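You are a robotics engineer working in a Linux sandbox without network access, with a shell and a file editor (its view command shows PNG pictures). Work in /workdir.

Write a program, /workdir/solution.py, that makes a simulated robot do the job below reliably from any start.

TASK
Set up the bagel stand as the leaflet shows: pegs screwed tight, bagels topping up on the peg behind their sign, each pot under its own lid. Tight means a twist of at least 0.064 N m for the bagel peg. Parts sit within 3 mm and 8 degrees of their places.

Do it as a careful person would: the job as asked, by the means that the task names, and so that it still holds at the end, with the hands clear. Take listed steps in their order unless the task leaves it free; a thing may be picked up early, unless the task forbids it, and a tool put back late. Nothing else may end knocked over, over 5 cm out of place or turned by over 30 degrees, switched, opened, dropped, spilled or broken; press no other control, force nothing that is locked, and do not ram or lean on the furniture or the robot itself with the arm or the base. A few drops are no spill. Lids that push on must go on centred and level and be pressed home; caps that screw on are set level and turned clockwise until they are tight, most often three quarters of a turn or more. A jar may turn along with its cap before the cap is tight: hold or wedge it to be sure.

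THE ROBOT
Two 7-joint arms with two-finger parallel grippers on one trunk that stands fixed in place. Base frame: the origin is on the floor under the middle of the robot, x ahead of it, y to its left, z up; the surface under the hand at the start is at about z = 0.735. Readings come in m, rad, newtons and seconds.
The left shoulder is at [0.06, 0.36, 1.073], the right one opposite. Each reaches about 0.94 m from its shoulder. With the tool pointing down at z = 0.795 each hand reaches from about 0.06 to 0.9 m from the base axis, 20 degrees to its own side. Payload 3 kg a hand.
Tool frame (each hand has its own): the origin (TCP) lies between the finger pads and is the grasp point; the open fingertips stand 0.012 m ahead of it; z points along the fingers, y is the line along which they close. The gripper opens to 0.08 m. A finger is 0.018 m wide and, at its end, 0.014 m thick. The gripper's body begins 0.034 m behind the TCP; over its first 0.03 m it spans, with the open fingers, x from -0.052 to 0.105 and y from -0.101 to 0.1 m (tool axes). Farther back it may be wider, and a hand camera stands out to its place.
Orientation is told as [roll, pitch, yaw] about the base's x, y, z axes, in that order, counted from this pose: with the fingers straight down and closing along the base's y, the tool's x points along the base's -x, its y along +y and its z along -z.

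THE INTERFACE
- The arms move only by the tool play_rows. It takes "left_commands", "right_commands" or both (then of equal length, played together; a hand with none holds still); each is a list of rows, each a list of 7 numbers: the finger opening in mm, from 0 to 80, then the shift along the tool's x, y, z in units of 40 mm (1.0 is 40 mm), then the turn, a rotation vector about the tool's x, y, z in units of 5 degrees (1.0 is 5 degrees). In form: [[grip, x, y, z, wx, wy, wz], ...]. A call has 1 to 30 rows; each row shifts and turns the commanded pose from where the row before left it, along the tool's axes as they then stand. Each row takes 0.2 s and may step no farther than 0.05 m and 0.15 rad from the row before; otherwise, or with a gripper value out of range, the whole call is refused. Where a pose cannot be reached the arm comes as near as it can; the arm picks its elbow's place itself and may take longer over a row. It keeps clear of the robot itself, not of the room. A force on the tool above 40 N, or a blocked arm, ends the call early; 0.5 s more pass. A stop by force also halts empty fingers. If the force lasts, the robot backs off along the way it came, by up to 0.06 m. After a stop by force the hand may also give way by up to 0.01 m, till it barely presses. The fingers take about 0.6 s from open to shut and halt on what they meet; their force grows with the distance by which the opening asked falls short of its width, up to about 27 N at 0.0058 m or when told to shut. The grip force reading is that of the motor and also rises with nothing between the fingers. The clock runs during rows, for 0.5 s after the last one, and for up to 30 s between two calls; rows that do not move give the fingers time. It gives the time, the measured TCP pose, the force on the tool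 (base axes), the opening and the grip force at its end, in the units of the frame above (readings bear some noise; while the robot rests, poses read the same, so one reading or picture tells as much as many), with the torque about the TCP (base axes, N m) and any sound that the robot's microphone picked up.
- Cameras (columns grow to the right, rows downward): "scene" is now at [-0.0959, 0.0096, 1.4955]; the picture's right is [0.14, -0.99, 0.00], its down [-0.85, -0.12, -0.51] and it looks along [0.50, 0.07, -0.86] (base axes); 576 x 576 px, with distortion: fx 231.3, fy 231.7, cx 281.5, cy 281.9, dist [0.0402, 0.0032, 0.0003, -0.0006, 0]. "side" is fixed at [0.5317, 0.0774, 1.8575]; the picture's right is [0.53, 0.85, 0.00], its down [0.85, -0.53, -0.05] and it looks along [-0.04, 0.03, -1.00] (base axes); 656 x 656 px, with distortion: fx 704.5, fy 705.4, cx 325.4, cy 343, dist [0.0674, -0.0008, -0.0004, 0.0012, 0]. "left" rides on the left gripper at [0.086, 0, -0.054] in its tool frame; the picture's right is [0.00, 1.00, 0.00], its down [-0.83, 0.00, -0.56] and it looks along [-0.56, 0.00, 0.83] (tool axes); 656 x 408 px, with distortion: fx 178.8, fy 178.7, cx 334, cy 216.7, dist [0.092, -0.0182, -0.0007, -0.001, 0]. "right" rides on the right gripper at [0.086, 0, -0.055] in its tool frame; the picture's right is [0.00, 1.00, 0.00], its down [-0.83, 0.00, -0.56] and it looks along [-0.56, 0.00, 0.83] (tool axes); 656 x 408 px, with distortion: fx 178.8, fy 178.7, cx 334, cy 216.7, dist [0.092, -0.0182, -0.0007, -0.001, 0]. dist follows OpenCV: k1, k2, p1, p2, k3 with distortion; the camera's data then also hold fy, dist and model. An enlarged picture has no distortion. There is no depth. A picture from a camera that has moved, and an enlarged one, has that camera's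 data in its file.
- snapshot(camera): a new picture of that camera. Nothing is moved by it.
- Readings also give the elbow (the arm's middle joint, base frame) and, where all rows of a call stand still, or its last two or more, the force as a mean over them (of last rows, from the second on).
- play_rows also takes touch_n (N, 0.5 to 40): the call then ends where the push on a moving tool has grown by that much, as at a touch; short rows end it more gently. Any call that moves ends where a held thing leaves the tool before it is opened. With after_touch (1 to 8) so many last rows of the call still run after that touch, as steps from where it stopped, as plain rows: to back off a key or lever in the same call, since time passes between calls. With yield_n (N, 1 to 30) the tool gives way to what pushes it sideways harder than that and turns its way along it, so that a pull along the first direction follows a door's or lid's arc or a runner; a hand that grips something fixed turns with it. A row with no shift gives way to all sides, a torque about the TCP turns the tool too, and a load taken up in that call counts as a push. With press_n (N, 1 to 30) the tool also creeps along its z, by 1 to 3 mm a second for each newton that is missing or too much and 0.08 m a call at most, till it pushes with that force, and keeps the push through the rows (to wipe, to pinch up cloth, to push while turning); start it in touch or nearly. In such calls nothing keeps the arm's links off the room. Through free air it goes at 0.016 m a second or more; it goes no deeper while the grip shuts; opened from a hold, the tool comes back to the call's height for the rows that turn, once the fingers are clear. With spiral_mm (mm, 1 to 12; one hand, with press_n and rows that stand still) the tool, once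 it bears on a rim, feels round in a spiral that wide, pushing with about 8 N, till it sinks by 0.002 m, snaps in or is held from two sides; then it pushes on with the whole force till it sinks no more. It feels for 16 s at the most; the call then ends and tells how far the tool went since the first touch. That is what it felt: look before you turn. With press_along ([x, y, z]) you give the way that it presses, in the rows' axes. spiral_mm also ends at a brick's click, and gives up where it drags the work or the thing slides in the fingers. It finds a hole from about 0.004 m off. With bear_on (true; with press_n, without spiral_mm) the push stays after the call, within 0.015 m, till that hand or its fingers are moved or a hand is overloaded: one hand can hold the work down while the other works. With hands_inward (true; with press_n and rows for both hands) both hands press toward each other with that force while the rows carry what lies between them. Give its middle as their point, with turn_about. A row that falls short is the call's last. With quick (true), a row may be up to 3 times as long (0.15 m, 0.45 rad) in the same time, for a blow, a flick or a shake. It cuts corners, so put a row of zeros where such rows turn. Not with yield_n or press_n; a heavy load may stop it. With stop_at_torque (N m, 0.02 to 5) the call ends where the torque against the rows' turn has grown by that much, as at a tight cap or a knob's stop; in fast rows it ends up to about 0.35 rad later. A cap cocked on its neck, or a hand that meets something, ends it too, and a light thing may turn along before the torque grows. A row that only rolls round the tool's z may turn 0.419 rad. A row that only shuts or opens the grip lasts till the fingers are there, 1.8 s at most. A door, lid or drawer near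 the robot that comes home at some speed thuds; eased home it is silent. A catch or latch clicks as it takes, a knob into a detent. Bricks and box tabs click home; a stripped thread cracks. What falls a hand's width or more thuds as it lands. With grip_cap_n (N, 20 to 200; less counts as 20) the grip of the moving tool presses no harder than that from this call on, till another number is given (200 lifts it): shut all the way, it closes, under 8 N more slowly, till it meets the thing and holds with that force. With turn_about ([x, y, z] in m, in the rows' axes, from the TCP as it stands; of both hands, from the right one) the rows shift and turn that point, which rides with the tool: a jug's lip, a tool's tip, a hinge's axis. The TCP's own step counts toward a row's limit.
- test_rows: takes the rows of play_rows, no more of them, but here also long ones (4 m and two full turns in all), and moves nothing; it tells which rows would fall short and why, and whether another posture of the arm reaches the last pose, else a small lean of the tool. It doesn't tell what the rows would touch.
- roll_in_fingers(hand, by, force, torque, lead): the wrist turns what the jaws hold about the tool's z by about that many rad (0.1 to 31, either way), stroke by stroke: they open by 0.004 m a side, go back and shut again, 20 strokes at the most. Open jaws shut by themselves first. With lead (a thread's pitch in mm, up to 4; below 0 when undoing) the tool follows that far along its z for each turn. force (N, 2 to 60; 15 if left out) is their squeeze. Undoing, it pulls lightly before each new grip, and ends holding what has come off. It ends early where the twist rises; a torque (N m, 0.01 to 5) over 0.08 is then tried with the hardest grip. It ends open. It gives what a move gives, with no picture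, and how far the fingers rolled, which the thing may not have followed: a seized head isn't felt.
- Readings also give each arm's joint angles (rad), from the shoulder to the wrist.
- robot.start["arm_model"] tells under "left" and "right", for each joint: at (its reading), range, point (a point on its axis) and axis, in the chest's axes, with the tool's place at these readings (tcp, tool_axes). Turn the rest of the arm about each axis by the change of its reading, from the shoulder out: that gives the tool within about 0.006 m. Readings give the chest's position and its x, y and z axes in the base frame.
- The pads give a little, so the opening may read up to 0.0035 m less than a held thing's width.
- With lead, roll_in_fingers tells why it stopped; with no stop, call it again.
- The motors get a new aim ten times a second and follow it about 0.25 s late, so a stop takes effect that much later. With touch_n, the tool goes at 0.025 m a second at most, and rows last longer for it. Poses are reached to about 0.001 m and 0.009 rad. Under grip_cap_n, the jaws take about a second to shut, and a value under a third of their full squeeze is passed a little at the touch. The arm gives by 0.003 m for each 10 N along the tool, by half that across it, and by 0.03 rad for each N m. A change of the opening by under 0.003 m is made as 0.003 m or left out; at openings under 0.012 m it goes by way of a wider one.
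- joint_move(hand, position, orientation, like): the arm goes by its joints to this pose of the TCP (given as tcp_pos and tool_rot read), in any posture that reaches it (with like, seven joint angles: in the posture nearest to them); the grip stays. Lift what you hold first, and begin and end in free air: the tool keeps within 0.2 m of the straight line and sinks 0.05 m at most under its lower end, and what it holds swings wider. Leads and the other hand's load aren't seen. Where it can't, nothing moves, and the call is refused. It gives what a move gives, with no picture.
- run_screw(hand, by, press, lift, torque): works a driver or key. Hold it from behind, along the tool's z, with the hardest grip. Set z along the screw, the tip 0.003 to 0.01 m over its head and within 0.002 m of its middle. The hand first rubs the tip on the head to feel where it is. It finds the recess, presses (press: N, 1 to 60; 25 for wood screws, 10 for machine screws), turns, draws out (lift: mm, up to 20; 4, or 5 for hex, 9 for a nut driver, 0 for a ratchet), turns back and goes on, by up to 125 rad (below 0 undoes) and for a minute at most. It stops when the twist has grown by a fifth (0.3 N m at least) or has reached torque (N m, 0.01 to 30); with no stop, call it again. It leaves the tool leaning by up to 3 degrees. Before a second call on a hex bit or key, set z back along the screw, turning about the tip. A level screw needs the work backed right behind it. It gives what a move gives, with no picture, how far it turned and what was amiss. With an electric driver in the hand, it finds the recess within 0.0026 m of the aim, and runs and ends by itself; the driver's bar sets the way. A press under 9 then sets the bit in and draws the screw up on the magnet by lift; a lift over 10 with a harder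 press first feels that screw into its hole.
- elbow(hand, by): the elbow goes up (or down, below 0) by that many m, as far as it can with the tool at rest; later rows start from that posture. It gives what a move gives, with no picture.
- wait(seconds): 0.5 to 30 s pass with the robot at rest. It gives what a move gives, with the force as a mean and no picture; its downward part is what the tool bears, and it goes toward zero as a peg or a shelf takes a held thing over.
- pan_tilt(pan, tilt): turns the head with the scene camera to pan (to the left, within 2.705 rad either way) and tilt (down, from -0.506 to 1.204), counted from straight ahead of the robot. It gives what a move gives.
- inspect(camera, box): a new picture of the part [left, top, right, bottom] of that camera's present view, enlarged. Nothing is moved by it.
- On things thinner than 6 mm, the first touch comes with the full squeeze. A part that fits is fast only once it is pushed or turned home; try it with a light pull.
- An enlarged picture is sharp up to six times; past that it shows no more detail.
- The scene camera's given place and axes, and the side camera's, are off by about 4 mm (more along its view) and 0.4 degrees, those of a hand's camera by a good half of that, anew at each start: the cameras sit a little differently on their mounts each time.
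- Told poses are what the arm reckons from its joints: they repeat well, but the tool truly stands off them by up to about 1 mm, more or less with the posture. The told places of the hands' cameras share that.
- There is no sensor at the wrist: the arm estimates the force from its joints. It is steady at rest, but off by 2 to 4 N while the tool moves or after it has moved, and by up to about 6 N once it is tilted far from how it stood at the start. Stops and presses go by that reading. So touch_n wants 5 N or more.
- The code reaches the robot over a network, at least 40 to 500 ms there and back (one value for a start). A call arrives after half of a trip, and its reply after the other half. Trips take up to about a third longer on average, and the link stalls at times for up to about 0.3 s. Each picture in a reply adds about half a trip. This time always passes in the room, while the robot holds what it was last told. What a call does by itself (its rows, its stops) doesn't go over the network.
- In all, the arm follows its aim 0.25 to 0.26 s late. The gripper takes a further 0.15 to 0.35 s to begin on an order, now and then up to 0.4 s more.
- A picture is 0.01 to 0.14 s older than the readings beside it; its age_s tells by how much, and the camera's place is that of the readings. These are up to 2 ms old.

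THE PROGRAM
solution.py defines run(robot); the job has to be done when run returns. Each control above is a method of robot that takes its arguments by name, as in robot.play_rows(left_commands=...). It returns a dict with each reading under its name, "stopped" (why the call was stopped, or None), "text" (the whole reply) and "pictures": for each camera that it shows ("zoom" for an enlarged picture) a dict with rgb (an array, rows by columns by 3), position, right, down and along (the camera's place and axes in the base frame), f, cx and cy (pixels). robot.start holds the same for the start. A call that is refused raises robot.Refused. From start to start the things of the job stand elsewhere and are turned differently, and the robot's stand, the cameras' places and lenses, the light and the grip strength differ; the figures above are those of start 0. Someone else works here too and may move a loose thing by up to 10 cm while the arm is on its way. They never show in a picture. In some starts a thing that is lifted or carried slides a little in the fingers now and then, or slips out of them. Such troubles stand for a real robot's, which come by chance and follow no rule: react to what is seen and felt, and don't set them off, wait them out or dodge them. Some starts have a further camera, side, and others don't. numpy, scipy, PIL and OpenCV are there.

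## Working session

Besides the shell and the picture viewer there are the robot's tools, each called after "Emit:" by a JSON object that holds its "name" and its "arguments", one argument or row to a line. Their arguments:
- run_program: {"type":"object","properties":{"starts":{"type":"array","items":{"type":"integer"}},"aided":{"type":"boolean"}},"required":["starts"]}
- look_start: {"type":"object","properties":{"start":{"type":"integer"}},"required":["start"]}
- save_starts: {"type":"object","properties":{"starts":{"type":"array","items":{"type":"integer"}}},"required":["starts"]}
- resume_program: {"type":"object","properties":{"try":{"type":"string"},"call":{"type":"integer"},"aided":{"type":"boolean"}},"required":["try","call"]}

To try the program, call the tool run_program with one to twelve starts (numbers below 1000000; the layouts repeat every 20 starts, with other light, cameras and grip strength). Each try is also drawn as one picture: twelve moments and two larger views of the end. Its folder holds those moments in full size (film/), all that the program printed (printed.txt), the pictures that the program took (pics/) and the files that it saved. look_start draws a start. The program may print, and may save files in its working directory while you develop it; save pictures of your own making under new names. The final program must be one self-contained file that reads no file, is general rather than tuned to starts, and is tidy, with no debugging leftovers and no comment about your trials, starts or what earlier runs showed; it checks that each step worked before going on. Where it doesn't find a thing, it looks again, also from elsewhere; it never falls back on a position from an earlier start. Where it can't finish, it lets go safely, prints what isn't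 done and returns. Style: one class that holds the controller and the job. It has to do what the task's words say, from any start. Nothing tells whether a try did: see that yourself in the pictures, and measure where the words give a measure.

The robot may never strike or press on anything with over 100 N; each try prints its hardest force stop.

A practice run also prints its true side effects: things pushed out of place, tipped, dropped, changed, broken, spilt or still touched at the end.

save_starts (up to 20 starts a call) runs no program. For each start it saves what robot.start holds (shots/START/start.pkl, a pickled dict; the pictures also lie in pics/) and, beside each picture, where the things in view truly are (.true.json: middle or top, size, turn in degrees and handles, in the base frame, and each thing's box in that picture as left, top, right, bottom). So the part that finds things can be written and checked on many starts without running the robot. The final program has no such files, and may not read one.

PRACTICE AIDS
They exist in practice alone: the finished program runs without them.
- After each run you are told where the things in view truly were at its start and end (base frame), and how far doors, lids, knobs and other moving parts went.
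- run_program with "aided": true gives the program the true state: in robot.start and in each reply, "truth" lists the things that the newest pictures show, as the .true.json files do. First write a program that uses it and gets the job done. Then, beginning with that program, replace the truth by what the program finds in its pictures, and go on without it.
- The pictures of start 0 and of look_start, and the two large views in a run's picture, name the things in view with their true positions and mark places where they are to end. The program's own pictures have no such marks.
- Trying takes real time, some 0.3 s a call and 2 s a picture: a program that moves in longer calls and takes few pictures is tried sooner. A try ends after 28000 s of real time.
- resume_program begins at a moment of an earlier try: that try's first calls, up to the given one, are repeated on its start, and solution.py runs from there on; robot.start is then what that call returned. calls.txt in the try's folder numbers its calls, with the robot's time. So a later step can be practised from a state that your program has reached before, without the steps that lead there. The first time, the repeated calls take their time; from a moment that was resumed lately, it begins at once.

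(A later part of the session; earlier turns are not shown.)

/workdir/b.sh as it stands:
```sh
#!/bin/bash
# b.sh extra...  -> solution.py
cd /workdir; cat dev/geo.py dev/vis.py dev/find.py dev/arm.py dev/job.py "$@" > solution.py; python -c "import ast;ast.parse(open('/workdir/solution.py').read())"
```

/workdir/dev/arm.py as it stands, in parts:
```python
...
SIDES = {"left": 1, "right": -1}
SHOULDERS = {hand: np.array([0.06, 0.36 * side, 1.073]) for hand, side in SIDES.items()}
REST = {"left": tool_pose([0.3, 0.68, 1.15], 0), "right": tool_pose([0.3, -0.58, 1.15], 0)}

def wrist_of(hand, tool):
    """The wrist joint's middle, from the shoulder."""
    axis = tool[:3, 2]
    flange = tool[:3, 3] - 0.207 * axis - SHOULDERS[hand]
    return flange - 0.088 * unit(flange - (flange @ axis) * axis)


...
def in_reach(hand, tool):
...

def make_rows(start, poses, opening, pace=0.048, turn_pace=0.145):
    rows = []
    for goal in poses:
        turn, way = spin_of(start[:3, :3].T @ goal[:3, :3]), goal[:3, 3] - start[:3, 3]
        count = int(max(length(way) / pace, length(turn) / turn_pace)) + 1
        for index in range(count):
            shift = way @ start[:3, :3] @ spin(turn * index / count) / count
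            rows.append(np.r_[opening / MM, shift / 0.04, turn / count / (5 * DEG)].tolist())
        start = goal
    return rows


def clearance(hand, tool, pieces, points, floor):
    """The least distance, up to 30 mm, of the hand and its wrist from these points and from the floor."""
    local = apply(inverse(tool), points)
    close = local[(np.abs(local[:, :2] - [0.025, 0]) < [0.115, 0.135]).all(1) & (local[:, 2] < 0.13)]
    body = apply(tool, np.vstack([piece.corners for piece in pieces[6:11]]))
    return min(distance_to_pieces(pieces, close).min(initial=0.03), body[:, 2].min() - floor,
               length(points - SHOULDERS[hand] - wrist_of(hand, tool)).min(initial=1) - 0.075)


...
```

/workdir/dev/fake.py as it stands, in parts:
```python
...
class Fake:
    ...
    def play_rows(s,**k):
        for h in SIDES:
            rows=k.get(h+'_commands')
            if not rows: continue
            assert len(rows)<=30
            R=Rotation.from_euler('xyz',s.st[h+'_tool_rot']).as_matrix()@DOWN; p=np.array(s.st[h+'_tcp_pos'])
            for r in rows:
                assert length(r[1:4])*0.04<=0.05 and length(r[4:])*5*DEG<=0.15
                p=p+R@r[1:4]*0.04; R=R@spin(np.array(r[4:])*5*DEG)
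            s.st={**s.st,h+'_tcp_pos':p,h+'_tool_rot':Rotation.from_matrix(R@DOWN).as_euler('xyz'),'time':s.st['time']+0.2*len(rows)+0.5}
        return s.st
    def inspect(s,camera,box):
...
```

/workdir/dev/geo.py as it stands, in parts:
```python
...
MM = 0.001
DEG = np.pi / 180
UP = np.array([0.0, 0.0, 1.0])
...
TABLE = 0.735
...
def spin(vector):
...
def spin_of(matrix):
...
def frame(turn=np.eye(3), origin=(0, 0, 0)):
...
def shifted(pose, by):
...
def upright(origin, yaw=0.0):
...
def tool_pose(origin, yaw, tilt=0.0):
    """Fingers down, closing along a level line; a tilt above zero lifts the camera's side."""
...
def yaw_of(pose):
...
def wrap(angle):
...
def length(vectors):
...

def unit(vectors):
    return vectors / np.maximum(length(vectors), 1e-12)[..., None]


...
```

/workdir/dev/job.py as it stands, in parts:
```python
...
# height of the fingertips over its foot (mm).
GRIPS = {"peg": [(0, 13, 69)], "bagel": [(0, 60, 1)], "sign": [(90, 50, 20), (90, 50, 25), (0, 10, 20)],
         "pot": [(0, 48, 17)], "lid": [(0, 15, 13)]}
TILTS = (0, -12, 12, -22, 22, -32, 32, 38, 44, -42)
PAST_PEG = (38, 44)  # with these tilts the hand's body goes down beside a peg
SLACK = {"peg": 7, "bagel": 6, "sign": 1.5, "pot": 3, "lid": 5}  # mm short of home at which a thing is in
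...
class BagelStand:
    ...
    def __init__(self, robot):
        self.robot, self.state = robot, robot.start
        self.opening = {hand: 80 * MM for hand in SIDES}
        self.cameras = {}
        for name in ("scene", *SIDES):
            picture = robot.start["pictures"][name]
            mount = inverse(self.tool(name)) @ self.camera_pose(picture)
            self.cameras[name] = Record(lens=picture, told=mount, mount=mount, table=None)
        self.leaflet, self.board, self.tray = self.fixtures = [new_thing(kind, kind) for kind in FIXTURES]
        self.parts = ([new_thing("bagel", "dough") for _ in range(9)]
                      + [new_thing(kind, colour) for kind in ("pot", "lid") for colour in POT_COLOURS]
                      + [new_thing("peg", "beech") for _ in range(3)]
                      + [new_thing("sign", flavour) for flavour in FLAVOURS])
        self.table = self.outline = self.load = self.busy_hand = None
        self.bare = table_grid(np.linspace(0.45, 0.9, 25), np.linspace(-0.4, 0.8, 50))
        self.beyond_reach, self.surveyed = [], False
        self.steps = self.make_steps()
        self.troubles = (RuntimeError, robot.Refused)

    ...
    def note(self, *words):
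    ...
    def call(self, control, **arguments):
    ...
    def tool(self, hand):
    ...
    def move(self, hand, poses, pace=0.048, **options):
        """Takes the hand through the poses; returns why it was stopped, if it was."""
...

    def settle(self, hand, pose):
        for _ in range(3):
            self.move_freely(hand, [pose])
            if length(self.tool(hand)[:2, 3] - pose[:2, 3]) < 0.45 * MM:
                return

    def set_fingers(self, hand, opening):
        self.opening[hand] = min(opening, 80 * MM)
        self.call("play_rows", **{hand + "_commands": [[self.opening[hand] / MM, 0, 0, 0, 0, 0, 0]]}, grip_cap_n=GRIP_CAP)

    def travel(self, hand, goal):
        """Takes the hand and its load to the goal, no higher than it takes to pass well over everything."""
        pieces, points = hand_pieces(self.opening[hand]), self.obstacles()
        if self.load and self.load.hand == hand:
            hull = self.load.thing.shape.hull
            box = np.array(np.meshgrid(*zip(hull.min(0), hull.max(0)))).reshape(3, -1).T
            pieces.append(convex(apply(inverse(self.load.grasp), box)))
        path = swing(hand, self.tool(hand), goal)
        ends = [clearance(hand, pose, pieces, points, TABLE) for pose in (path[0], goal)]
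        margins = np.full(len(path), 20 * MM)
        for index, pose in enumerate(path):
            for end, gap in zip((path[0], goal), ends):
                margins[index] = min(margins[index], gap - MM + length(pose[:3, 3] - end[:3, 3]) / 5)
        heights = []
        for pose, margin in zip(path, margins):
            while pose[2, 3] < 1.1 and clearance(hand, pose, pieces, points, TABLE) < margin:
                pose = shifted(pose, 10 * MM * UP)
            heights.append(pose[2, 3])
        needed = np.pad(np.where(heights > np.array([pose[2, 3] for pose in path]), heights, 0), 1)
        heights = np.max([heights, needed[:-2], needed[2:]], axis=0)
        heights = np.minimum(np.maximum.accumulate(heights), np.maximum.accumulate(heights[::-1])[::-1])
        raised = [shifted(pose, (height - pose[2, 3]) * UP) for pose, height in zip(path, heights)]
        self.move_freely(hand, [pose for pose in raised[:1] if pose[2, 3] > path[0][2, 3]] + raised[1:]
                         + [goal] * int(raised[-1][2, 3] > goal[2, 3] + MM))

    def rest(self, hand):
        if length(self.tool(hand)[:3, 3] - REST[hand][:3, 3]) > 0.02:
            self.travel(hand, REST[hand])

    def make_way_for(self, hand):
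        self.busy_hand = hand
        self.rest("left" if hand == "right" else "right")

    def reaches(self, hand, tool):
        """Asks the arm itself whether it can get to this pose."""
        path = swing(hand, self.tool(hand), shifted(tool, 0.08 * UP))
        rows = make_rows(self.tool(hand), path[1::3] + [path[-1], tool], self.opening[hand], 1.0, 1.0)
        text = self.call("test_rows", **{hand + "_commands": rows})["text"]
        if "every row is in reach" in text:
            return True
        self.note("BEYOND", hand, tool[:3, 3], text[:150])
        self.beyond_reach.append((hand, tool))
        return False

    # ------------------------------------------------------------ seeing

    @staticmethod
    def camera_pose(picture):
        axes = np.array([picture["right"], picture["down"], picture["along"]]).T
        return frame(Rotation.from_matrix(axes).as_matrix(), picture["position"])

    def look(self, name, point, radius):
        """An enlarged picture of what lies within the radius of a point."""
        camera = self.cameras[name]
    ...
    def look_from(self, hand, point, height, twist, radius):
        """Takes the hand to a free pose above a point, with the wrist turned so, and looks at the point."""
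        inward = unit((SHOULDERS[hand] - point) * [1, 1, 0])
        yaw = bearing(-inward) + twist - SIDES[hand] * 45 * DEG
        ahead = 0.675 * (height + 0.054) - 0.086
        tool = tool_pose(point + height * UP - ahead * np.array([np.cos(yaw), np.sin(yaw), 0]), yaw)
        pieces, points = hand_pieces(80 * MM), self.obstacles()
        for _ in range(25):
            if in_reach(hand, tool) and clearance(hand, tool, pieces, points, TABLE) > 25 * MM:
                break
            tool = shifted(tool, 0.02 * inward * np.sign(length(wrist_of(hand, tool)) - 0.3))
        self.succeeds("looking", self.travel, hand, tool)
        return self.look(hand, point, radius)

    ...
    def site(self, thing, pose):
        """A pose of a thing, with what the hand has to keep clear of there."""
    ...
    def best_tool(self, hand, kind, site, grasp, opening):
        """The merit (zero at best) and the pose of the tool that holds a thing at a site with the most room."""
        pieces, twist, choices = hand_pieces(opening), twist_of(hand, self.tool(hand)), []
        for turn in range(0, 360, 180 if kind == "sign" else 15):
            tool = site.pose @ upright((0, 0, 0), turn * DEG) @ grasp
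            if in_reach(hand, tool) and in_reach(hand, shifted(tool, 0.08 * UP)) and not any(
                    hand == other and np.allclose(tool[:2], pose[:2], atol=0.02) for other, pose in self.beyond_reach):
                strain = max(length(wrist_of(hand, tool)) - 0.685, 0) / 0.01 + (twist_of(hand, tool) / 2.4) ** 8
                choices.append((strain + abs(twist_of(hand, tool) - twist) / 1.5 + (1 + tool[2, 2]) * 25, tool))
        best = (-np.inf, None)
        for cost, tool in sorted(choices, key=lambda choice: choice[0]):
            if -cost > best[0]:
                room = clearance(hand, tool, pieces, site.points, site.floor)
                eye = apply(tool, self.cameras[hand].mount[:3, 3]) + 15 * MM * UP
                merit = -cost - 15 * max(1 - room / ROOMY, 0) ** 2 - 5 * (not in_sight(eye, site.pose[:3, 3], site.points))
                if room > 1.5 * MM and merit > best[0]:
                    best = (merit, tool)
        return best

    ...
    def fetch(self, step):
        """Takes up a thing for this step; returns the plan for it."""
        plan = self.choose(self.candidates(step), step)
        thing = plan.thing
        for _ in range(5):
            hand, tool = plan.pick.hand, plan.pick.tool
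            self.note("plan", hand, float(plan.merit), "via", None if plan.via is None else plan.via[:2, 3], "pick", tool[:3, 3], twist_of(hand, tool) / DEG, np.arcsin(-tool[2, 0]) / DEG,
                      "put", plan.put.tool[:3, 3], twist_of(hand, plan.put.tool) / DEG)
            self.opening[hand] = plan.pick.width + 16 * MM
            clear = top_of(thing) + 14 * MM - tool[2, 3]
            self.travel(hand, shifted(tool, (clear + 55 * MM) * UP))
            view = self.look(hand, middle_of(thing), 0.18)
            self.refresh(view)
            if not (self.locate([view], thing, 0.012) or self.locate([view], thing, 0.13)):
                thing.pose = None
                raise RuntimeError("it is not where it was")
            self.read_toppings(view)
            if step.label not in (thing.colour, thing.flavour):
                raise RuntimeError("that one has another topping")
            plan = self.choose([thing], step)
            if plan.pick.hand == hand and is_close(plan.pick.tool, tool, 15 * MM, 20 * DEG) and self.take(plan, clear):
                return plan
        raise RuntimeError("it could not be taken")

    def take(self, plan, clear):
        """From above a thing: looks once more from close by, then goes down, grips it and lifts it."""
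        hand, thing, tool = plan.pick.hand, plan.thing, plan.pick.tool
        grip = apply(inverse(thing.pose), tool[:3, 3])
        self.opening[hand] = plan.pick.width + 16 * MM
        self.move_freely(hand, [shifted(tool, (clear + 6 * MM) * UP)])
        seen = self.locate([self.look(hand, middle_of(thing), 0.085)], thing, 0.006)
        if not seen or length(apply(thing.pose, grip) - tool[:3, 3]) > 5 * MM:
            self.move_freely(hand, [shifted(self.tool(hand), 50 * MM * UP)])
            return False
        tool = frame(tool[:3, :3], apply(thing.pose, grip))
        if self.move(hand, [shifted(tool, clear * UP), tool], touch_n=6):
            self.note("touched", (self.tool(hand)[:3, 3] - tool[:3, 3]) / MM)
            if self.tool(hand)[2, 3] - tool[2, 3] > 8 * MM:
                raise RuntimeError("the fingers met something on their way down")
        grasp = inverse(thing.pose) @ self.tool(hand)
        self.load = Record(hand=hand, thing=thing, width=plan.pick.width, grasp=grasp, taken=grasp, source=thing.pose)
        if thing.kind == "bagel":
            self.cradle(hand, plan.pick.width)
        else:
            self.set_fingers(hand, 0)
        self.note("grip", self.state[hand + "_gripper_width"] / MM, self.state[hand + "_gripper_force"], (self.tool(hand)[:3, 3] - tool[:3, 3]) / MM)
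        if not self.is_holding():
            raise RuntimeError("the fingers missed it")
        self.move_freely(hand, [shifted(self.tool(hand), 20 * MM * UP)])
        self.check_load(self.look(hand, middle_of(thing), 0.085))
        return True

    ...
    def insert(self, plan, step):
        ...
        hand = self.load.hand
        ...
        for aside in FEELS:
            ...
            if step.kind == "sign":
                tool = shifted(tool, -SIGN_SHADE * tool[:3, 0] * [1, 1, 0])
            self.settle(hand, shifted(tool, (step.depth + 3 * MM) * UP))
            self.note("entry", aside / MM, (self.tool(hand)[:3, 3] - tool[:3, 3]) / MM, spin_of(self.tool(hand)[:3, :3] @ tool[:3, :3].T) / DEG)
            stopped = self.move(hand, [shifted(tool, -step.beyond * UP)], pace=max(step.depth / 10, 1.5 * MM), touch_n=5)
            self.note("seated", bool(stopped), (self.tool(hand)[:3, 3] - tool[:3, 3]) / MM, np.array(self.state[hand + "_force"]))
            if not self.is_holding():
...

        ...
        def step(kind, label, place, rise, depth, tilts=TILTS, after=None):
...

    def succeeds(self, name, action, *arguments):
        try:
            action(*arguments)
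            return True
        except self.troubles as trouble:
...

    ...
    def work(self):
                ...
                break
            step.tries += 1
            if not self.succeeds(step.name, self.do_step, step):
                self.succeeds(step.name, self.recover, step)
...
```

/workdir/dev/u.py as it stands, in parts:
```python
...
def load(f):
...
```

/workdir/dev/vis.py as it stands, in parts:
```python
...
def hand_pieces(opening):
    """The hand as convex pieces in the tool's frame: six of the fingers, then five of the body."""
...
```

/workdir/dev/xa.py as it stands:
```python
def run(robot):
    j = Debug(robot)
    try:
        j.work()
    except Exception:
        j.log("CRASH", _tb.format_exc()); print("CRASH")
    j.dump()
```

```bash
cd /workdir && grep -E "^2(3[5-9]|4[0-9]) " runs/023_start120/log.txt | cut -c1-200; sed -n '238,243p' runs/023_start120/calls.txt; echo; grep -h -B9 "fingers missed" runs/023_start122/log.txt runs/023_start123/log.txt | cut -c1-120; grep -h -B6 -E "slipped out|left the tool" runs/023_start129/log.txt runs/023_start125/log.txt runs/023_start130/log.txt | cut -c1-130 | head -60
```

```text
236 t=570 locate bagel dough 0.856 0.704 [0.3703 0.5351 0.7421]
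236 t=570 locate bagel dough 0.941 0.885 [0.3721 0.4463 0.7421]
240 t=572 locate bagel dough 0.918 0.577 [0.3725 0.446 0.7422]
241 t=574 play_rows STOPPED stopped in row 2 (left hand): the force on the tool passed its limit at 40 N (the readings 
241 t=574 touched [-0.9677 0.3078 0.7236]
244 t=577 cradle 60 60.8 0 58.5 1.8 1.4
247 t=580 play_rows STOPPED stopped in row 1 (left hand): the held thing left the tool; the commanded pose is now the  
248 t=581 cradle 59.1 59.3 0.1 57.5 4.1 4
248 t=581 grip 57.5 4 [-0.9677 0.3078 0.8236]
238 570.9 s test_rows
239 571.6 s play_rows
240 571.7 s inspect
241 573.6 s play_rows
242 574.7 s play_rows
243 576.0 s play_rows

331 t=712 play_rows STOPPED stopped in row 1 (left hand): the held thing left the tool; the commanded pose is now the  
332 t=714 cradle 58.5 59.4 0.1 57.9 19.5 0.1
335 t=718 play_rows STOPPED stopped in row 1 (left hand): the held thing left the tool; the commanded pose is now the  
336 t=720 cradle 57.9 59.1 0.1 56.7 19.2 0
339 t=723 cradle 56.7 57.9 2.1 57.9 2.1 1.5
342 t=727 play_rows STOPPED stopped in row 1 (left hand): the held thing left the tool; the commanded pose is now the  
343 t=729 cradle 58.5 58.8 0.1 54.3 19.8 19.1
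346 t=734 cradle 57 54.9 19.8 58.2 19.8 1.3
347 t=735 grip 65.1 0 [-0.7837 -0.3404 0.7079]
350 t=739 REPORT sesame bagel: the fingers missed it
--
247 t=581 cradle 57.1 58.2 0.8 58.2 0.8 0.8
250 t=584 play_rows STOPPED stopped in row 1 (left hand): the held thing left the tool; the commanded pose is now the  
251 t=585 cradle 58.5 59.1 0 56.4 1.5 1.4
254 t=589 cradle 57 57.9 0.8 57.9 0.8 0.7
257 t=592 play_rows STOPPED stopped in row 1 (left hand): the held thing left the tool; the commanded pose is now the  
258 t=594 cradle 58.2 58.8 0 56.1 1.1 0.5
261 t=597 cradle 56.3 55.8 2.5 55.2 2.5 1.8
264 t=600 cradle 55.9 56.7 1.7 56.7 1.7 1.2
265 t=601 grip 63.9 0 [3.4 -1.9 4.6]
268 t=604 REPORT onion bagel: the fingers missed it
168 t=541 STEP 5 onion bagel
170 t=541 plan left -10.7 via None pick [0.5144 0.5509 0.7569] -9.8 -38 put [0.3317 0.2105 0.7878] -21.1
172 t=546 locate bagel dough 0.884 0.846 [0.513 0.5517 0.7421]
176 t=548 locate bagel dough 0.744 0.538 [0.5126 0.5517 0.7422]
177 t=551 play_rows STOPPED stopped in row 2 (left hand): the force on the tool changed by as much as was asked; the c 
177 t=551 touched [-0.2742 0.3001 0.0197]
179 t=553 play_rows STOPPED stopped in row 1 (left hand): the held thing left the tool; the commanded pose is now the  
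180 t=554 cradle 60 60.4 0 58 1.7 1.3
183 t=558 cradle 58.5 59.2 1.5 59.4 1.5 1.7
186 t=561 play_rows STOPPED stopped in row 1 (left hand): the held thing left the tool; the commanded pose is now the  
187 t=562 cradle 60.1 60.4 0 58 1.8 1.6
190 t=571 play_rows STOPPED stopped in row 1 (left hand): the held thing left the tool; the commanded pose is now the  
--
209 t=596 STEP 6 sesame bagel
211 t=596 plan left -12.6 via None pick [0.3242 0.6244 0.7568] 117 -38 put [0.5283 0.1698 0.8078] -6.73
214 t=606 locate bagel dough 0.915 0.778 [0.337 0.5286 0.7421]
214 t=606 locate bagel dough 0.804 0.8 [0.3256 0.6168 0.7421]
214 t=606 locate bagel dough 0.805 0.78 [0.3256 0.6168 0.7421]
218 t=608 locate bagel dough 0.882 0.558 [0.3254 0.6169 0.7422]
221 t=613 play_rows STOPPED stopped in row 1 (left hand): the held thing left the tool; the commanded pose is now the  
222 t=614 cradle 60 60.2 0 58.4 2.6 2.8
225 t=618 play_rows STOPPED stopped in row 1 (left hand): the held thing left the tool; the commanded pose is now the  
--
239 t=635 plan left -15.8 via None pick [0.3357 0.5299 0.7569] 129 -38 put [0.4295 0.1925 0.8078] -83.8
241 t=640 locate bagel dough 0.87 0.889 [0.3488 0.4416 0.7421]
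241 t=640 locate bagel dough 0.919 0.923 [0.3372 0.5296 0.7421]
245 t=644 locate bagel dough 0.895 0.519 [0.3374 0.5296 0.7423]
246 t=646 play_rows STOPPED stopped in row 2 (left hand): the force on the tool changed by as much as was asked; the c 
246 t=646 touched [-0.2579 -0.7624 -0.0563]
248 t=649 play_rows STOPPED stopped in row 1 (left hand): the held thing left the tool; the commanded pose is now the  
--
272 t=683 locate bagel dough 0.72 0.519 [0.4138 0.6284 0.7423]
276 t=689 cradle 60 60.4 0.1 58 1.7 2
280 t=694 cradle 58.8 60 0 57.4 1 1.2
283 t=697 cradle 57.9 58.8 0.6 58.8 0.6 0.7
287 t=702 cradle 59.1 59.8 0.1 58.8 2.4 1.6
287 t=702 grip 58.8 1.6 [-0.1336 0.1507 0.1605]
292 t=708 REPORT onion bagel: it slipped out of the fingers
--
360 t=785 placed sesame bagel 0.648 0.669 0.207 [-0.2534 0.4179 1.143] [0.0488 -0.0433 -0.0006]
360 t=785 STEP 10 poppy bagel
362 t=785 plan left -0.099 via None pick [0.4367 0.4529 0.7551] 1.14 -4.82e-12 put [0.4314 0.1929 0.826] -2.31
364 t=788 locate bagel dough 0.916 0.707 [0.4375 0.4532 0.7421]
368 t=791 locate bagel dough 0.867 0.4 [0.438 0.4526 0.7421]
372 t=797 cradle 60 60.6 0 58.4 2.1 2.2
375 t=800 play_rows STOPPED stopped in row 1 (left hand): the held thing left the tool; the commanded pose is now the  
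376 t=801 cradle 59.3 60.4 0 58.2 1.7 2.6
379 t=805 play_rows STOPPED stopped in row 1 (left hand): the held thing left the tool; the commanded pose is now the  
--
160 t=503 plan left -16.5 via None pick [0.6089 0.5203 0.7568] -85.3 -38 put [0.5789 0.2771 0.7878] -41.7
162 t=506 locate bagel dough 0.582 0.758 [0.5251 0.4869 0.742]
162 t=506 locate bagel dough 0.925 0.885 [0.6091 0.5105 0.7421]
162 t=506 locate bagel dough 0.892 0.667 [0.694 0.5349 0.7421]
162 t=506 locate bagel dough 0.929 0.885 [0.6091 0.5105 0.7421]
166 t=509 locate bagel dough 0.928 0.635 [0.6093 0.5106 0.7422]
169 t=513 play_rows STOPPED stopped in row 1 (left hand): the held thing left the tool; the commanded pose is now the  
--
184 t=528 plan left -10.8 via None pick [0.5251 0.485 0.7568] -46.8 -38 put [0.674 0.2451 0.7878] -26.7
186 t=531 locate bagel dough 0.847 0.78 [0.5242 0.4862 0.7421]
190 t=533 locate bagel dough 0.721 0.519 [0.5244 0.4854 0.7422]
```

```bash
cd /workdir && grep -H -E "REPORT.*(slipped|left the tool|slid in)" runs/0{1[4-9],2}*/log.txt | sed -E 's/runs\///; s/\/log.txt//; s/the (left|right) hand was stopped: stopped in//' | cut -c1-110; sed -n '/^18[0-9] t=/,/^19[0-9] .*REPORT/p' /dev/null; grep -B12 -A8 -m1 "REPORT sesame bagel: the left hand was" runs/023_start125/log.txt | cut -c1-150
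```

```text
015_start107:35 t=66 REPORT beech peg:  row 4 (right hand): the held thing left the tool; the commanded pose i
015_start107:1084 t=1589 REPORT onion sign: it slipped out of the fingers
015_start112:540 t=896 REPORT poppy sign: it slid in the fingers
015_start112:564 t=935 REPORT poppy sign: it slid in the fingers
015_start112:590 t=977 REPORT poppy sign: it slid in the fingers
015_start112:622 t=1026 REPORT poppy sign: it slid in the fingers
017_start112:267 t=674 REPORT onion bagel: it slipped out of the fingers
017_start113:186 t=603 REPORT onion bagel:  row 1 (left hand): the held thing left the tool; the commanded pos
017_start113:205 t=627 REPORT onion bagel: it slipped out of the fingers
017_start113:261 t=690 REPORT onion bagel:  row 1 (left hand): the held thing left the tool; the commanded pos
017_start113:301 t=744 REPORT sesame bagel:  row 1 (left hand): the held thing left the tool; the commanded po
017_start114:179 t=522 REPORT onion bagel: it slipped out of the fingers
017_start114:211 t=551 REPORT onion bagel:  row 1 (left hand): the held thing left the tool; the commanded pos
017_start114:307 t=661 REPORT onion bagel:  row 1 (left hand): the held thing left the tool; the commanded pos
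021_start113:143 t=541 REPORT sesame bagel: it slid in the fingers
021_start113:187 t=600 REPORT sesame bagel: it slid in the fingers
021_start113:240 t=675 REPORT poppy bagel: it slipped out of the fingers
021_start113:284 t=735 REPORT onion bagel: it slipped out of the fingers
022_start107:131 t=499 REPORT sesame bagel: it slipped out of the fingers
022_start107:155 t=527 REPORT sesame bagel:  row 1 (left hand): the held thing left the tool; the commanded po
022_start107:180 t=556 REPORT sesame bagel:  row 5 (left hand): the held thing left the tool; the commanded po
022_start107:343 t=796 REPORT poppy bagel: it slipped out of the fingers
022_start107:373 t=830 REPORT poppy bagel: it slipped out of the fingers
022_start115:369 t=725 REPORT onion bagel:  row 1 (left hand): the held thing left the tool; the commanded pos
022_start116:155 t=416 REPORT beech peg: it slid in the fingers
022_start116:453 t=857 REPORT onion bagel: it slipped out of the fingers
023_start121:495 t=896 REPORT poppy sign: it slid in the fingers
023_start125:341 t=692 REPORT sesame bagel:  row 1 (left hand): the held thing left the tool; the commanded po
023_start125:435 t=785 REPORT onion bagel:  row 1 (left hand): the held thing left the tool; the commanded pos
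023_start129:292 t=708 REPORT onion bagel: it slipped out of the fingers
023_start130:345 t=766 REPORT onion bagel: it slipped out of the fingers
315 t=665 entry [0 0 0] [-0.3 0 63.9] [-0 -0 0.0673]
316 t=668 seated False [-0.7718 -0.3924 0.1507] [0.1 -1.1 2.1]
319 t=670 board 1 [-0.0245 -0.1399 -0.1192] 0.0311
319 t=670 placed onion bagel 0.788 0.572 0.286 [-1.7 0.1 4] [-0.2742 -0.3501 -0.0012]
319 t=670 STEP 9 sesame bagel
321 t=670 plan left -0.137 via None pick [0.5855 0.5955 0.7551] -9.14 3.34e-11 put [0.4854 0.3113 0.826] 2.64
323 t=674 locate bagel dough 0.897 0.621 [0.5859 0.5949 0.7421]
327 t=676 locate bagel dough 0.919 0.467 [0.5857 0.5953 0.7422]
331 t=681 cradle 60 60.8 0 58 1.5 1.2
337 t=688 cradle 58.5 59.2 0.1 56.8 2.5 2.5
337 t=688 grip 56.8 2.5 [-0.6635 -0.2421 0.1426]
338 t=689 play_rows STOPPED stopped in row 1 (left hand): the held thing left the tool; the commanded pose is now the  
341 t=692 REPORT sesame bagel: the left hand was stopped: stopped in row 1 (left hand): the held thing left the tool; the commanded pose is now the me
346 t=697 STEP 9 sesame bagel
348 t=697 plan left -0.0385 via None pick [0.5858 0.5954 0.755] -9.1 -0 put [0.4854 0.3113 0.826] -12.4
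350 t=698 locate bagel dough 0.933 0.621 [0.5865 0.5938 0.7421]
354 t=700 locate bagel dough 0.92 0.45 [0.5862 0.5939 0.7422]
360 t=707 cradle 60 61.2 0.1 58 0 0
364 t=712 cradle 58.2 59.2 0.2 56.8 2.8 2.5
364 t=712 grip 56.8 2.5 [-0.344 0.1051 -0.079]
366 t=712 load 0.706 0.567 0.859 [-0.1503 0.1105 -0.2919] [-0 -0 -0]
```

```bash
cd /workdir && python - <<'E'
import re
s=open('dev/arm.py').read()
a=s.index('def wrist_of'); b=s.index('def make_rows')
new='''UPPER_ARM, FOREARM = 0.3266, 0.3928  # from joint to joint
FULL_REACH = 0.703


def bearing(offset):
    return np.arctan2(offset[1], offset[0])


def corner(a, b, opposite):
    return np.arccos(np.clip((a ** 2 + b ** 2 - opposite ** 2) / (2 * a * b), -1, 1))


def posture_of(hand, tool):
    """The arm that holds the tool so with its elbow on top: its joints' angles, its wrist (from the shoulder),
    and the hand's twist from the middle of the last joint's range."""
    side, axis = SIDES[hand], tool[:3, 2]
    forearm = flange = tool[:3, 3] - 0.207 * axis - SHOULDERS[hand]
    for _ in range(3):
        outward = unit(forearm - (forearm @ axis) * axis)
        outward *= np.sign(outward @ flange)
        wrist = flange - 0.088 * outward
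        span, radial = length(wrist), unit(wrist * [1, 1, 0])
        upper = np.arccos(wrist[2] / span) - corner(UPPER_ARM, span, FOREARM) - 0.255
        lower = np.arccos(wrist[2] / span) + corner(FOREARM, span, UPPER_ARM) + 0.212
        forearm = np.sin(lower) * radial + np.cos(lower) * UP
    hinge, level = np.cross(outward, axis), np.cross(UP, radial)
    twist = wrap(np.arctan2(-tool[:3, 1] @ outward, tool[:3, 1] @ hinge) + side * 45 * DEG)
    angles = [-side * bearing(wrist), upper, 0.0, lower - upper,
              -side * np.arctan2(np.cross(level, hinge) @ forearm, level @ hinge),
              np.arctan2(forearm @ outward, forearm @ axis), side * twist - 45 * DEG]
    return Record(angles=angles, wrist=wrist, twist=twist)


def twist_of(hand, tool):
    return posture_of(hand, tool).twist


def strain_of(hand, tool):
    """How near to its limits the arm is in this pose: zero at ease, infinite beyond them."""
    arm = posture_of(hand, tool)
    skew, bend = arm.angles[4:6]
    if length(arm.wrist[:2]) < 0.19 or length(arm.wrist) > FULL_REACH or abs(arm.twist) > 152 * DEG or bend < -0.4:
        return np.inf
    return max(length(arm.wrist) - 0.685, 0) / 0.01 + (arm.twist / 2.4) ** 8 + (skew / 1.2) ** 4


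def swing(hand, start, goal):
    """Poses from start to goal, a row apart, that go round the shoulder and keep the wrist in its range."""
    ends = [pose[:3, 3] - SHOULDERS[hand] for pose in (start, goal)]
    arms = [posture_of(hand, pose) for pose in (start, goal)]
    polar = np.array([(length(end[:2]), bearing(end), end[2]) for end in ends])
    turn = np.diff([arm.twist + bearing(arm.wrist) for arm in arms])[0]
    rest = spin_of(start[:3, :3].T @ spin(-turn * UP) @ goal[:3, :3])
    way = length((polar[1] - polar[0]) * [1, polar[:, 0].max(), 1])
    spans = [0.42, 0.66] + [length(arm.wrist) for arm in arms]
    path = []
    for share in np.linspace(0, 1, int(max(way / 0.04, np.hypot(turn, length(rest)) / 0.13)) + 2):
        radius, angle, height = polar[0] + share * (polar[1] - polar[0])
        outward = np.array([np.cos(angle), np.sin(angle), 0])
        pose = frame(spin(share * turn * UP) @ start[:3, :3] @ spin(share * rest),
                     SHOULDERS[hand] + radius * outward + height * UP)
        span = length(posture_of(hand, pose).wrist)
        path.append(shifted(pose, (np.clip(span, min(spans), max(spans)) - span) * outward))
    return path


'''
s=s[:a].rstrip('\n')+'\n'+new+s[b:]
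s=s.replace("SHOULDERS[hand] - wrist_of(hand, tool))","SHOULDERS[hand] - posture_of(hand, tool).wrist)")
open('dev/arm.py','w').write(s)
E
cat > dev/t21.py <<'E'
import pickle,time
for f in ('geo','vis','find','arm'): exec(open(f'/workdir/dev/{f}.py').read())
np.set_printoptions(precision=3,suppress=True,linewidth=160)
M=pickle.load(open('/workdir/shots/0/start.pkl','rb'))['arm_model']
def fk(h,q):
    m=M[h]; T=frame(np.array(m['tool_axes']).T,m['tcp'])
    for a,p,x,v in list(zip(m['at'],m['point'],m['axis'],q))[::-1]:
        R=spin((v-a)*np.array(x)); T=frame(R,p-R@p)@T
    return shifted(T,1.073*UP)
rng=np.random.default_rng(0); E=[]; t=time.time()
for k in range(3000):
    h='left' if k%2 else 'right'
    T=tool_pose([rng.uniform(.3,.85),rng.uniform(-.3,.65),rng.uniform(.75,.95)],rng.uniform(-3.14,3.14),rng.choice([0,22,38,44])*DEG)
    s=strain_of(h,T)
    if s<np.inf:
        a=posture_of(h,T); F=fk(h,a.angles)
        E.append((length(F[:3,3]-T[:3,3])/MM,length(spin_of(F[:3,:3].T@T[:3,:3]))/DEG,s,*a.angles))
E=np.array(E); print(len(E),time.time()-t); print(np.percentile(E,[1,10,50,90,99],axis=0)); print(E[np.argsort(-E[:,0])[:6]])
m=E[:,2]<2; print(m.mean(),np.percentile(E[m,0],[50,90,99,100]))
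E
python dev/t21.py
```

```text
1659 1.1949610710144043
[[ 0.061  0.006  0.    -0.701 -0.359  0.     0.957 -1.713 -0.341 -3.32 ]
 [ 0.16   0.008  0.    -0.309  0.082  0.     1.237 -0.954  0.304 -2.393]
 [ 1.071  0.351  0.111  0.423  0.559  0.     1.923  0.     0.817 -0.342]
 [15.631  4.121  1.607  0.976  0.946  0.     2.643  0.887  1.354  1.202]
 [35.721  9.246  5.54   1.223  1.141  0.     2.965  1.582  1.701  1.785]]
[[46.253 11.845  6.366  0.623  0.147  0.     2.447 -1.906  0.414 -0.521]
 [44.821 11.602  2.087  0.667  0.938  0.     1.653  1.008  0.214  1.758]
 [44.482 11.447 10.198  0.394  0.584  0.     2.084 -2.144  0.492 -0.29 ]
 [44.042 11.333  6.292  0.176  0.084  0.     2.732  1.9    0.264  0.3  ]
 [42.867 10.981  6.35   0.034  0.361  0.     2.54   1.905  0.304  0.096]
 [42.309 12.089  4.214  0.76   1.018  0.     1.14  -1.719 -0.052 -1.447]]
0.9379144062688366 [ 0.886 10.822 26.531 42.102]
```

```bash
cd /workdir && for v in "s/range(3):\$/range(6):/" "s/range(3):\$/range(4):/; s/forearm = np.sin(lower) \* radial + np.cos(lower) \* UP/forearm = unit(unit(forearm) * 0.4 + np.sin(lower) * radial + np.cos(lower) * UP)/"; do sed "$v" dev/arm.py > /tmp/arm_t.py; sed "s#f'/workdir/dev/{f}.py'#'/tmp/arm_t.py' if f=='arm' else f'/workdir/dev/{f}.py'#" dev/t21.py > /tmp/t.py; python /tmp/t.py | sed -n '1p;$p'; done; cat >> /tmp/t.py <<'E'
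E
cat > /tmp/t2.py <<'E'
exec(open('/workdir/dev/t21.py').read().split('rng=')[0])
src=open('/workdir/dev/arm.py').read(); a=src.index('def posture_of'); b=src.index('def twist_of')
exec(src[a:b].replace('def posture_of','def p30').replace('range(3)','range(40)'))
rng=np.random.default_rng(0); D=[]
for k in range(3000):
    h='left'; T=tool_pose([rng.uniform(.3,.85),rng.uniform(-.3,.65),rng.uniform(.75,.95)],rng.uniform(-3.14,3.14),rng.choice([38,44])*DEG)
    a,b=posture_of(h,T),p30(h,T)
    if strain_of(h,T)<4: D.append((length(b.wrist),(length(a.wrist)-length(b.wrist))/MM,length(a.wrist-b.wrist)/MM,wrap(a.twist-b.twist)/DEG,b.angles[4],b.angles[5],length(fk(h,b.angles)[:3,3]-T[:3,3])/MM))
D=np.array(D); print(np.percentile(D,[0,1,10,50,90,99,100],axis=0)); print(np.percentile(D[D[:,0]>.66],[0,1,10,50,90,99,100],axis=0))
E
python /tmp/t2.py
```

```text
1682 1.5252604484558105
0.9048751486325802 [ 0.21   0.337 16.639 34.043]
1725 1.42291259765625
0.8892753623188406 [ 1.078  1.566 10.82  27.512]
[[   0.2    -68.958    0.    -163.778   -1.876   -0.399    0.04 ]
 [   0.245  -29.724    0.012  -24.814   -1.653   -0.34     0.076]
 [   0.362   -7.73     0.143   -4.557   -1.201    0.453    0.111]
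 [   0.547   -0.671    1.482   -0.006   -0.016    1.01     0.185]
 [   0.672   -0.015   11.408    3.959    1.184    1.532    0.258]
 [   0.7     -0.      93.075   42.315    1.669    1.795   35.361]
 [   0.729   60.756  174.701  166.071    1.867    1.946   71.786]]
[[  0.66  -60.908   0.006 -79.399  -1.871  -0.023   0.239]
 [  0.661 -50.258   0.019 -47.581  -1.668   0.056   0.24 ]
 [  0.667  -1.876   0.083  -1.704  -0.846   0.433   0.248]
 [  0.685  -0.176   0.627  -0.031  -0.093   1.401   0.261]
 [  0.699  -0.005   6.598   0.898   0.848   1.769   0.274]
 [  0.703  -0.    111.827  64.134   1.419   1.875  59.582]
 [  0.729  -0.    128.773  94.052   1.785   1.946  71.786]]
```

```bash
cd /workdir && python - <<'E'
s=open('dev/arm.py').read()
a=s.index('def bearing'); b=s.index('def swing')
new='''def bearing(offset):
    return np.arctan2(offset[..., 1], offset[..., 0])


def corner(a, b, opposite):
    return np.arccos(np.clip((a ** 2 + b ** 2 - opposite ** 2) / (2 * a * b), -1, 1))


def posture_of(hand, tools):
    """The arm that holds the tool so with its elbow on top: its joints' angles, its wrist (from the shoulder),
    and the hand's twist from the middle of the last joint's range."""
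    side, across, axis = SIDES[hand], tools[..., :3, 1], tools[..., :3, 2]
    forearm = flange = tools[..., :3, 3] - 0.207 * axis - SHOULDERS[hand]
    for _ in range(6):
        outward = unit(forearm - dot(forearm, axis)[..., None] * axis)
        outward *= np.sign(dot(outward, flange))[..., None]
        wrist = flange - 0.088 * outward
        span, radial = length(wrist), unit(wrist * [1, 1, 0])
        upper = np.arccos(wrist[..., 2] / span) - corner(UPPER_ARM, span, FOREARM) - 0.255
        lower = np.arccos(wrist[..., 2] / span) + corner(FOREARM, span, UPPER_ARM) + 0.212
        forearm = np.sin(lower)[..., None] * radial + np.cos(lower)[..., None] * UP
    hinge, level = np.cross(outward, axis), np.cross(UP, radial)
    twist = wrap(np.arctan2(-dot(across, outward), dot(across, hinge)) + side * 45 * DEG)
    angles = [-side * bearing(wrist), upper, 0.0, lower - upper,
              -side * np.arctan2(dot(np.cross(level, hinge), forearm), dot(level, hinge)),
              np.arctan2(dot(forearm, outward), dot(forearm, axis)), side * twist - 45 * DEG]
    return Record(angles=angles, wrist=wrist, twist=twist)


def twist_of(hand, tools):
    return posture_of(hand, tools).twist


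def strain_of(hand, tools):
    """How near to its limits the arm is in these poses: zero at ease, infinite beyond them."""
    arm = posture_of(hand, tools)
    span, (skew, bend) = length(arm.wrist), arm.angles[4:6]
    strain = (np.maximum(span - 0.685, 0) / 0.01 + (arm.twist / 2.4) ** 8 + (skew / 1.2) ** 4
              + 10 * np.maximum(0.5 - bend, 0) * length(tools[..., :2, 2]))
    return np.where((length(arm.wrist[..., :2]) > 0.19) & (span < 0.703) & (abs(arm.twist) < 152 * DEG) & (bend > -0.4),
                    strain, np.inf)


'''
s=s[:a]+new+s[b:]
s=s.replace("FULL_REACH = 0.703\n","")
open('dev/arm.py','w').write(s)
g=open('dev/geo.py').read()
g=g.replace('''def unit(vectors):''','''def dot(a, b):
    return (a * b).sum(-1)


def unit(vectors):''')
open('dev/geo.py','w').write(g)

j=open('dev/job.py').read()
def rep(a,b,n=1):
    global j
    assert j.count(a)==n,(a,j.count(a))
    j=j.replace(a,b)
rep('''        pieces, twist, choices = hand_pieces(opening), twist_of(hand, self.tool(hand)), []
        for turn in range(0, 360, 180 if kind == "sign" else 15):
            tool = site.pose @ upright((0, 0, 0), turn * DEG) @ grasp
            if in_reach(hand, tool) and in_reach(hand, shifted(tool, 0.08 * UP)) and not any(
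                    hand == other and np.allclose(tool[:2], pose[:2], atol=0.02) for other, pose in self.beyond_reach):
                strain = max(length(wrist_of(hand, tool)) - 0.685, 0) / 0.01 + (twist_of(hand, tool) / 2.4) ** 8
                choices.append((strain + abs(twist_of(hand, tool) - twist) / 1.5 + (1 + tool[2, 2]) * 25, tool))
        best = (-np.inf, None)
        for cost, tool in sorted(choices, key=lambda choice: choice[0]):
            if -cost > best[0]:
''','''        tools = site.pose @ TURNS[::12 if kind == "sign" else 1] @ grasp
        costs = (np.maximum(strain_of(hand, tools), strain_of(hand, frame(origin=0.08 * UP) @ tools))
                 + abs(twist_of(hand, tools) - twist_of(hand, self.tool(hand))) / 1.5 + (1 + tools[:, 2, 2]) * 25)
        pieces, best = hand_pieces(opening), (-np.inf, None)
        for cost, tool in zip(np.sort(costs), tools[np.argsort(costs)]):
            if -cost > best[0] and not any(hand == other and np.allclose(tool[:2], pose[:2], atol=0.02)
                                           for other, pose in self.shunned):
''')
rep("PAST_PEG = (38, 44)","TURNS = np.array([upright((0, 0, 0), turn * DEG) for turn in range(0, 360, 15)])\nPAST_PEG = (38, 44)")
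j=j.replace("self.beyond_reach","self.shunned")
rep("if in_reach(hand, tool) and clearance(hand, tool, pieces, points, TABLE) > 25 * MM:","if strain_of(hand, tool) < np.inf and clearance(hand, tool, pieces, points, TABLE) > 25 * MM:")
rep("np.sign(length(wrist_of(hand, tool)) - 0.3)","np.sign(length(posture_of(hand, tool).wrist) - 0.3)")
rep('''                         + [goal] * int(raised[-1][2, 3] > goal[2, 3] + MM))

    def rest(self, hand):
        if length(self.tool(hand)[:3, 3] - REST[hand][:3, 3]) > 0.02:
            self.travel(hand, REST[hand])
''','''                         + [goal] * int(raised[-1][2, 3] > goal[2, 3] + MM))
        self.note("joints", hand, np.array(self.state[hand + "_joint angles"]), np.array(posture_of(hand, goal).angles), float(self.elbow_aside(hand)))
        if self.elbow_aside(hand) > 0.06:
            self.call("elbow", hand=hand, by=0.3)
            self.note("elbowed", np.array(self.state[hand + "_joint angles"]), float(self.elbow_aside(hand)), (self.tool(hand)[:3, 3] - goal[:3, 3]) / MM)

    def elbow_aside(self, hand):
        """How far the elbow stands out of the upright plane through the shoulder and the wrist."""
        aside = unit(np.cross(UP, posture_of(hand, self.tool(hand)).wrist))
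        return abs((self.state[hand + "_elbow"] - SHOULDERS[hand]) @ aside)

    def unwind(self, hand):
        """High above the table, puts back the shoulder's joints, which wind up against each other as the hand works."""
        if abs(self.state[hand + "_joint angles"][2]) > 0.6:
            offset = (self.tool(hand)[:3, 3] - SHOULDERS[hand]) * [1, 1, 0]
            twist = np.clip(twist_of(hand, self.tool(hand)), -1.5, 1.5)
            high = tool_pose(SHOULDERS[hand] + np.clip(length(offset), 0.32, 0.55) * unit(offset) + 0.07 * UP,
                             bearing(offset) + twist - SIDES[hand] * 45 * DEG)
            self.succeeds("rising", self.travel, hand, high)
            if self.tool(hand)[2, 3] > 1.05:
                self.call("joint_move", hand=hand, position=high[:3, 3].tolist(), orientation=[0, 0, wrap(yaw_of(high))],
                          like=np.array(posture_of(hand, high).angles).tolist())
                self.note("unwound", np.array(self.state[hand + "_joint angles"]))

    def rest(self, hand):
        if length(self.tool(hand)[:3, 3] - REST[hand][:3, 3]) > 0.02:
            self.unwind(hand)
            self.travel(hand, REST[hand])
            self.unwind(hand)
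''')
rep('''        """Takes up a thing for this step; returns the plan for it."""
''','''        """Takes up a thing for this step; returns the plan for it."""
        self.unwind(self.busy_hand)
''')
rep('"bagel": [(0, 60, 1)]','"bagel": [(0, 60, 1.6)]')
rep('''        if self.move(hand, [shifted(tool, clear * UP), tool], touch_n=6):
            self.note("touched", (self.tool(hand)[:3, 3] - tool[:3, 3]) / MM)
            if self.tool(hand)[2, 3] - tool[2, 3] > 8 * MM:
''','''        if (self.move(hand, [shifted(tool, clear * UP), shifted(tool, 3 * MM * UP)], touch_n=6)
                or self.move(hand, [tool], pace=MM, touch_n=6)):
            self.note("touched", (self.tool(hand)[:3, 3] - tool[:3, 3]) / MM)
            if self.tool(hand)[2, 3] - tool[2, 3] > 8 * MM:
                self.shunned.append((hand, tool))
''')
rep('''            stopped = self.move(hand, [shifted(tool, -step.beyond * UP)], pace=max(step.depth / 10, 1.5 * MM), touch_n=5)
''','''            stopped = step.depth > 20 * MM and self.move(hand, [shifted(tool, 5 * MM * UP)], touch_n=5)
            if not stopped:
                self.settle(hand, shifted(tool, min(self.tool(hand)[2, 3] - tool[2, 3], step.depth + 3 * MM) * UP))
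                stopped = self.move(hand, [shifted(tool, -step.beyond * UP)], pace=1.5 * MM, touch_n=5)
''')
rep('''            step.tries += 1
''','''            if step.tries in (0, 4):
                self.shunned = []
            step.tries += 1
''')
open('dev/job.py','w').write(j)
E
python dev/t21.py | sed -n '1p;$p'
```

```text
1682 1.7370092868804932
0.8680142687277052 [ 0.208  0.318  3.191 22.306]
```

```bash
cd /workdir && cat > dev/ed.py <<'E'
class Ed:
    def __init__(s,f): s.f='/workdir/dev/'+f; s.t=open(s.f).read()
    def __enter__(s): return s
    def __exit__(s,e,*a):
        if e is None: open(s.f,'w').write(s.t)
    def __call__(s,a,b,n=1):
        assert s.t.count(a)==n,(a,s.t.count(a))
        s.t=s.t.replace(a,b)
    def between(s,a,b,new):
        i=s.t.index(a); k=s.t.index(b,i); s.t=s.t[:i]+new+s.t[k:]
E
cd dev && python - <<'E'
from ed import Ed
with Ed('job.py') as rep:
    rep.between('    def settle(','    def set_fingers','''    def settle(self, hand, pose):
        """Eases the hand to a pose till it stands true; returns whether it met something."""
        for _ in range(3):
            if self.move(hand, [pose], touch_n=5):
                return True
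            if length(self.tool(hand)[:2, 3] - pose[:2, 3]) < 0.45 * MM:
                break
        return False

''')
    rep.between('''            self.settle(hand, shifted(tool, (step.depth + 3 * MM) * UP))
''','''            self.note("seated"''','''            halts = [step.depth + 3 * MM] + [4 * MM] * (step.kind == "bagel")
            self.note("entry", aside / MM)
            stopped = (any(self.settle(hand, shifted(tool, height * UP)) for height in halts)
                       or self.move(hand, [shifted(tool, -step.beyond * UP)], pace=1.5 * MM, touch_n=5))
''')
    rep('''                self.call("joint_move", hand=hand, position=high[:3, 3].tolist(), orientation=[0, 0, wrap(yaw_of(high))],
                          like=np.array(posture_of(hand, high).angles).tolist())
''','''                self.succeeds("unwinding", self.call, "joint_move", hand=hand, position=high[:3, 3].tolist(),
                              orientation=[0, 0, yaw_of(high)], like=np.array(posture_of(hand, high).angles).tolist())
''')
    rep('''    def succeeds(self, name, action, *arguments):
        try:
            action(*arguments)
''','''    def succeeds(self, name, action, *arguments, **options):
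        try:
            action(*arguments, **options)
''')
E
cd .. && ./b.sh dev/dbg.py dev/xa.py && sed -i 's/return s.st$/return s.st/' dev/fake.py && timeout 500 python dev/t8.py 100 104 2>&1 | tail -8 | cut -c1-250
```

```text
    j=Debug(Fake(n)); j.survey(); t=time.time(); line=f'{n} '
                      ~~~~~~~~^^
  File "<string>", line 883, in survey
  File "<string>", line 764, in rest
  File "<string>", line 740, in travel
  File "<string>", line 1419, in call
  File "<string>", line 661, in call
AttributeError: 'Fake' object has no attribute 'elbow'
```

```bash
cd /workdir && echo "Debug.elbow_aside=lambda s,h:0" >> dev/fake.py && timeout 550 python dev/t8.py 100 106 2>&1 | tail -8 | cut -c1-250
```

```text
100 pL1 pR1 pR0 bL12/-38 bL16/-38 bL11/-38 bL11/-38 bL14/-38 bL11/-38 bL1 bL0 bL0 sL8>sL3/12 sL4/12 sL9/12 pL0 pL2/-12 lL0 lL0  12
101 pR5>pL1 pR5/12>pL1 pR7/12>pL1 bL12/-38 bL17/-38 bL11/-38 bL12/-38 bL13/-38 bL11/-38 bL0 bL0 bL0 sL5/12 sR5/12 sR18/32>sR4/12 pL2 pL1 lL0 lL0  22
102 pL1 pR1 pR1 bL12/-38 bL16/-38 bL12/-38 bL11/-38 bL14/-38 bL12/-38 bL1 bL0 bL0 sR5/12 sR4/12 sL6/12 pL1 pL1 lL0 lL0  9
103 pR5>pL1 pL13/32>pL0 pL13/32>pL0 bL12/-38 bL16/-38 bL11/-38 bL12/-38 bL13/-38 bL11/-38 bL0 bL2 bL0 sR4/12 sR12/32 sL8/12 pL1/-12 pL1/-12 lL0 lL0  17
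104 pR5>pL1 pR1 pR4/12>pR0 bL13/-38 bL18/-38 bL11/-38 bL12/-38 bL13/-38 bL11/-38 bL0 bL0 bL0 sR11/22 sR7/12 sR5/12 pR1 pR1 lR0 lR0  10
105 pL1 pL0 pL5/12>pL0 bL13/-38 bL16/-38 bL11/-38 bL13/-38 bL13/-38 bL11/-38 bL0 bL0 bL0 sL10>sR4/12 sR3/12 sR4/12 pR0 pR0 lR0 lR0  10
```

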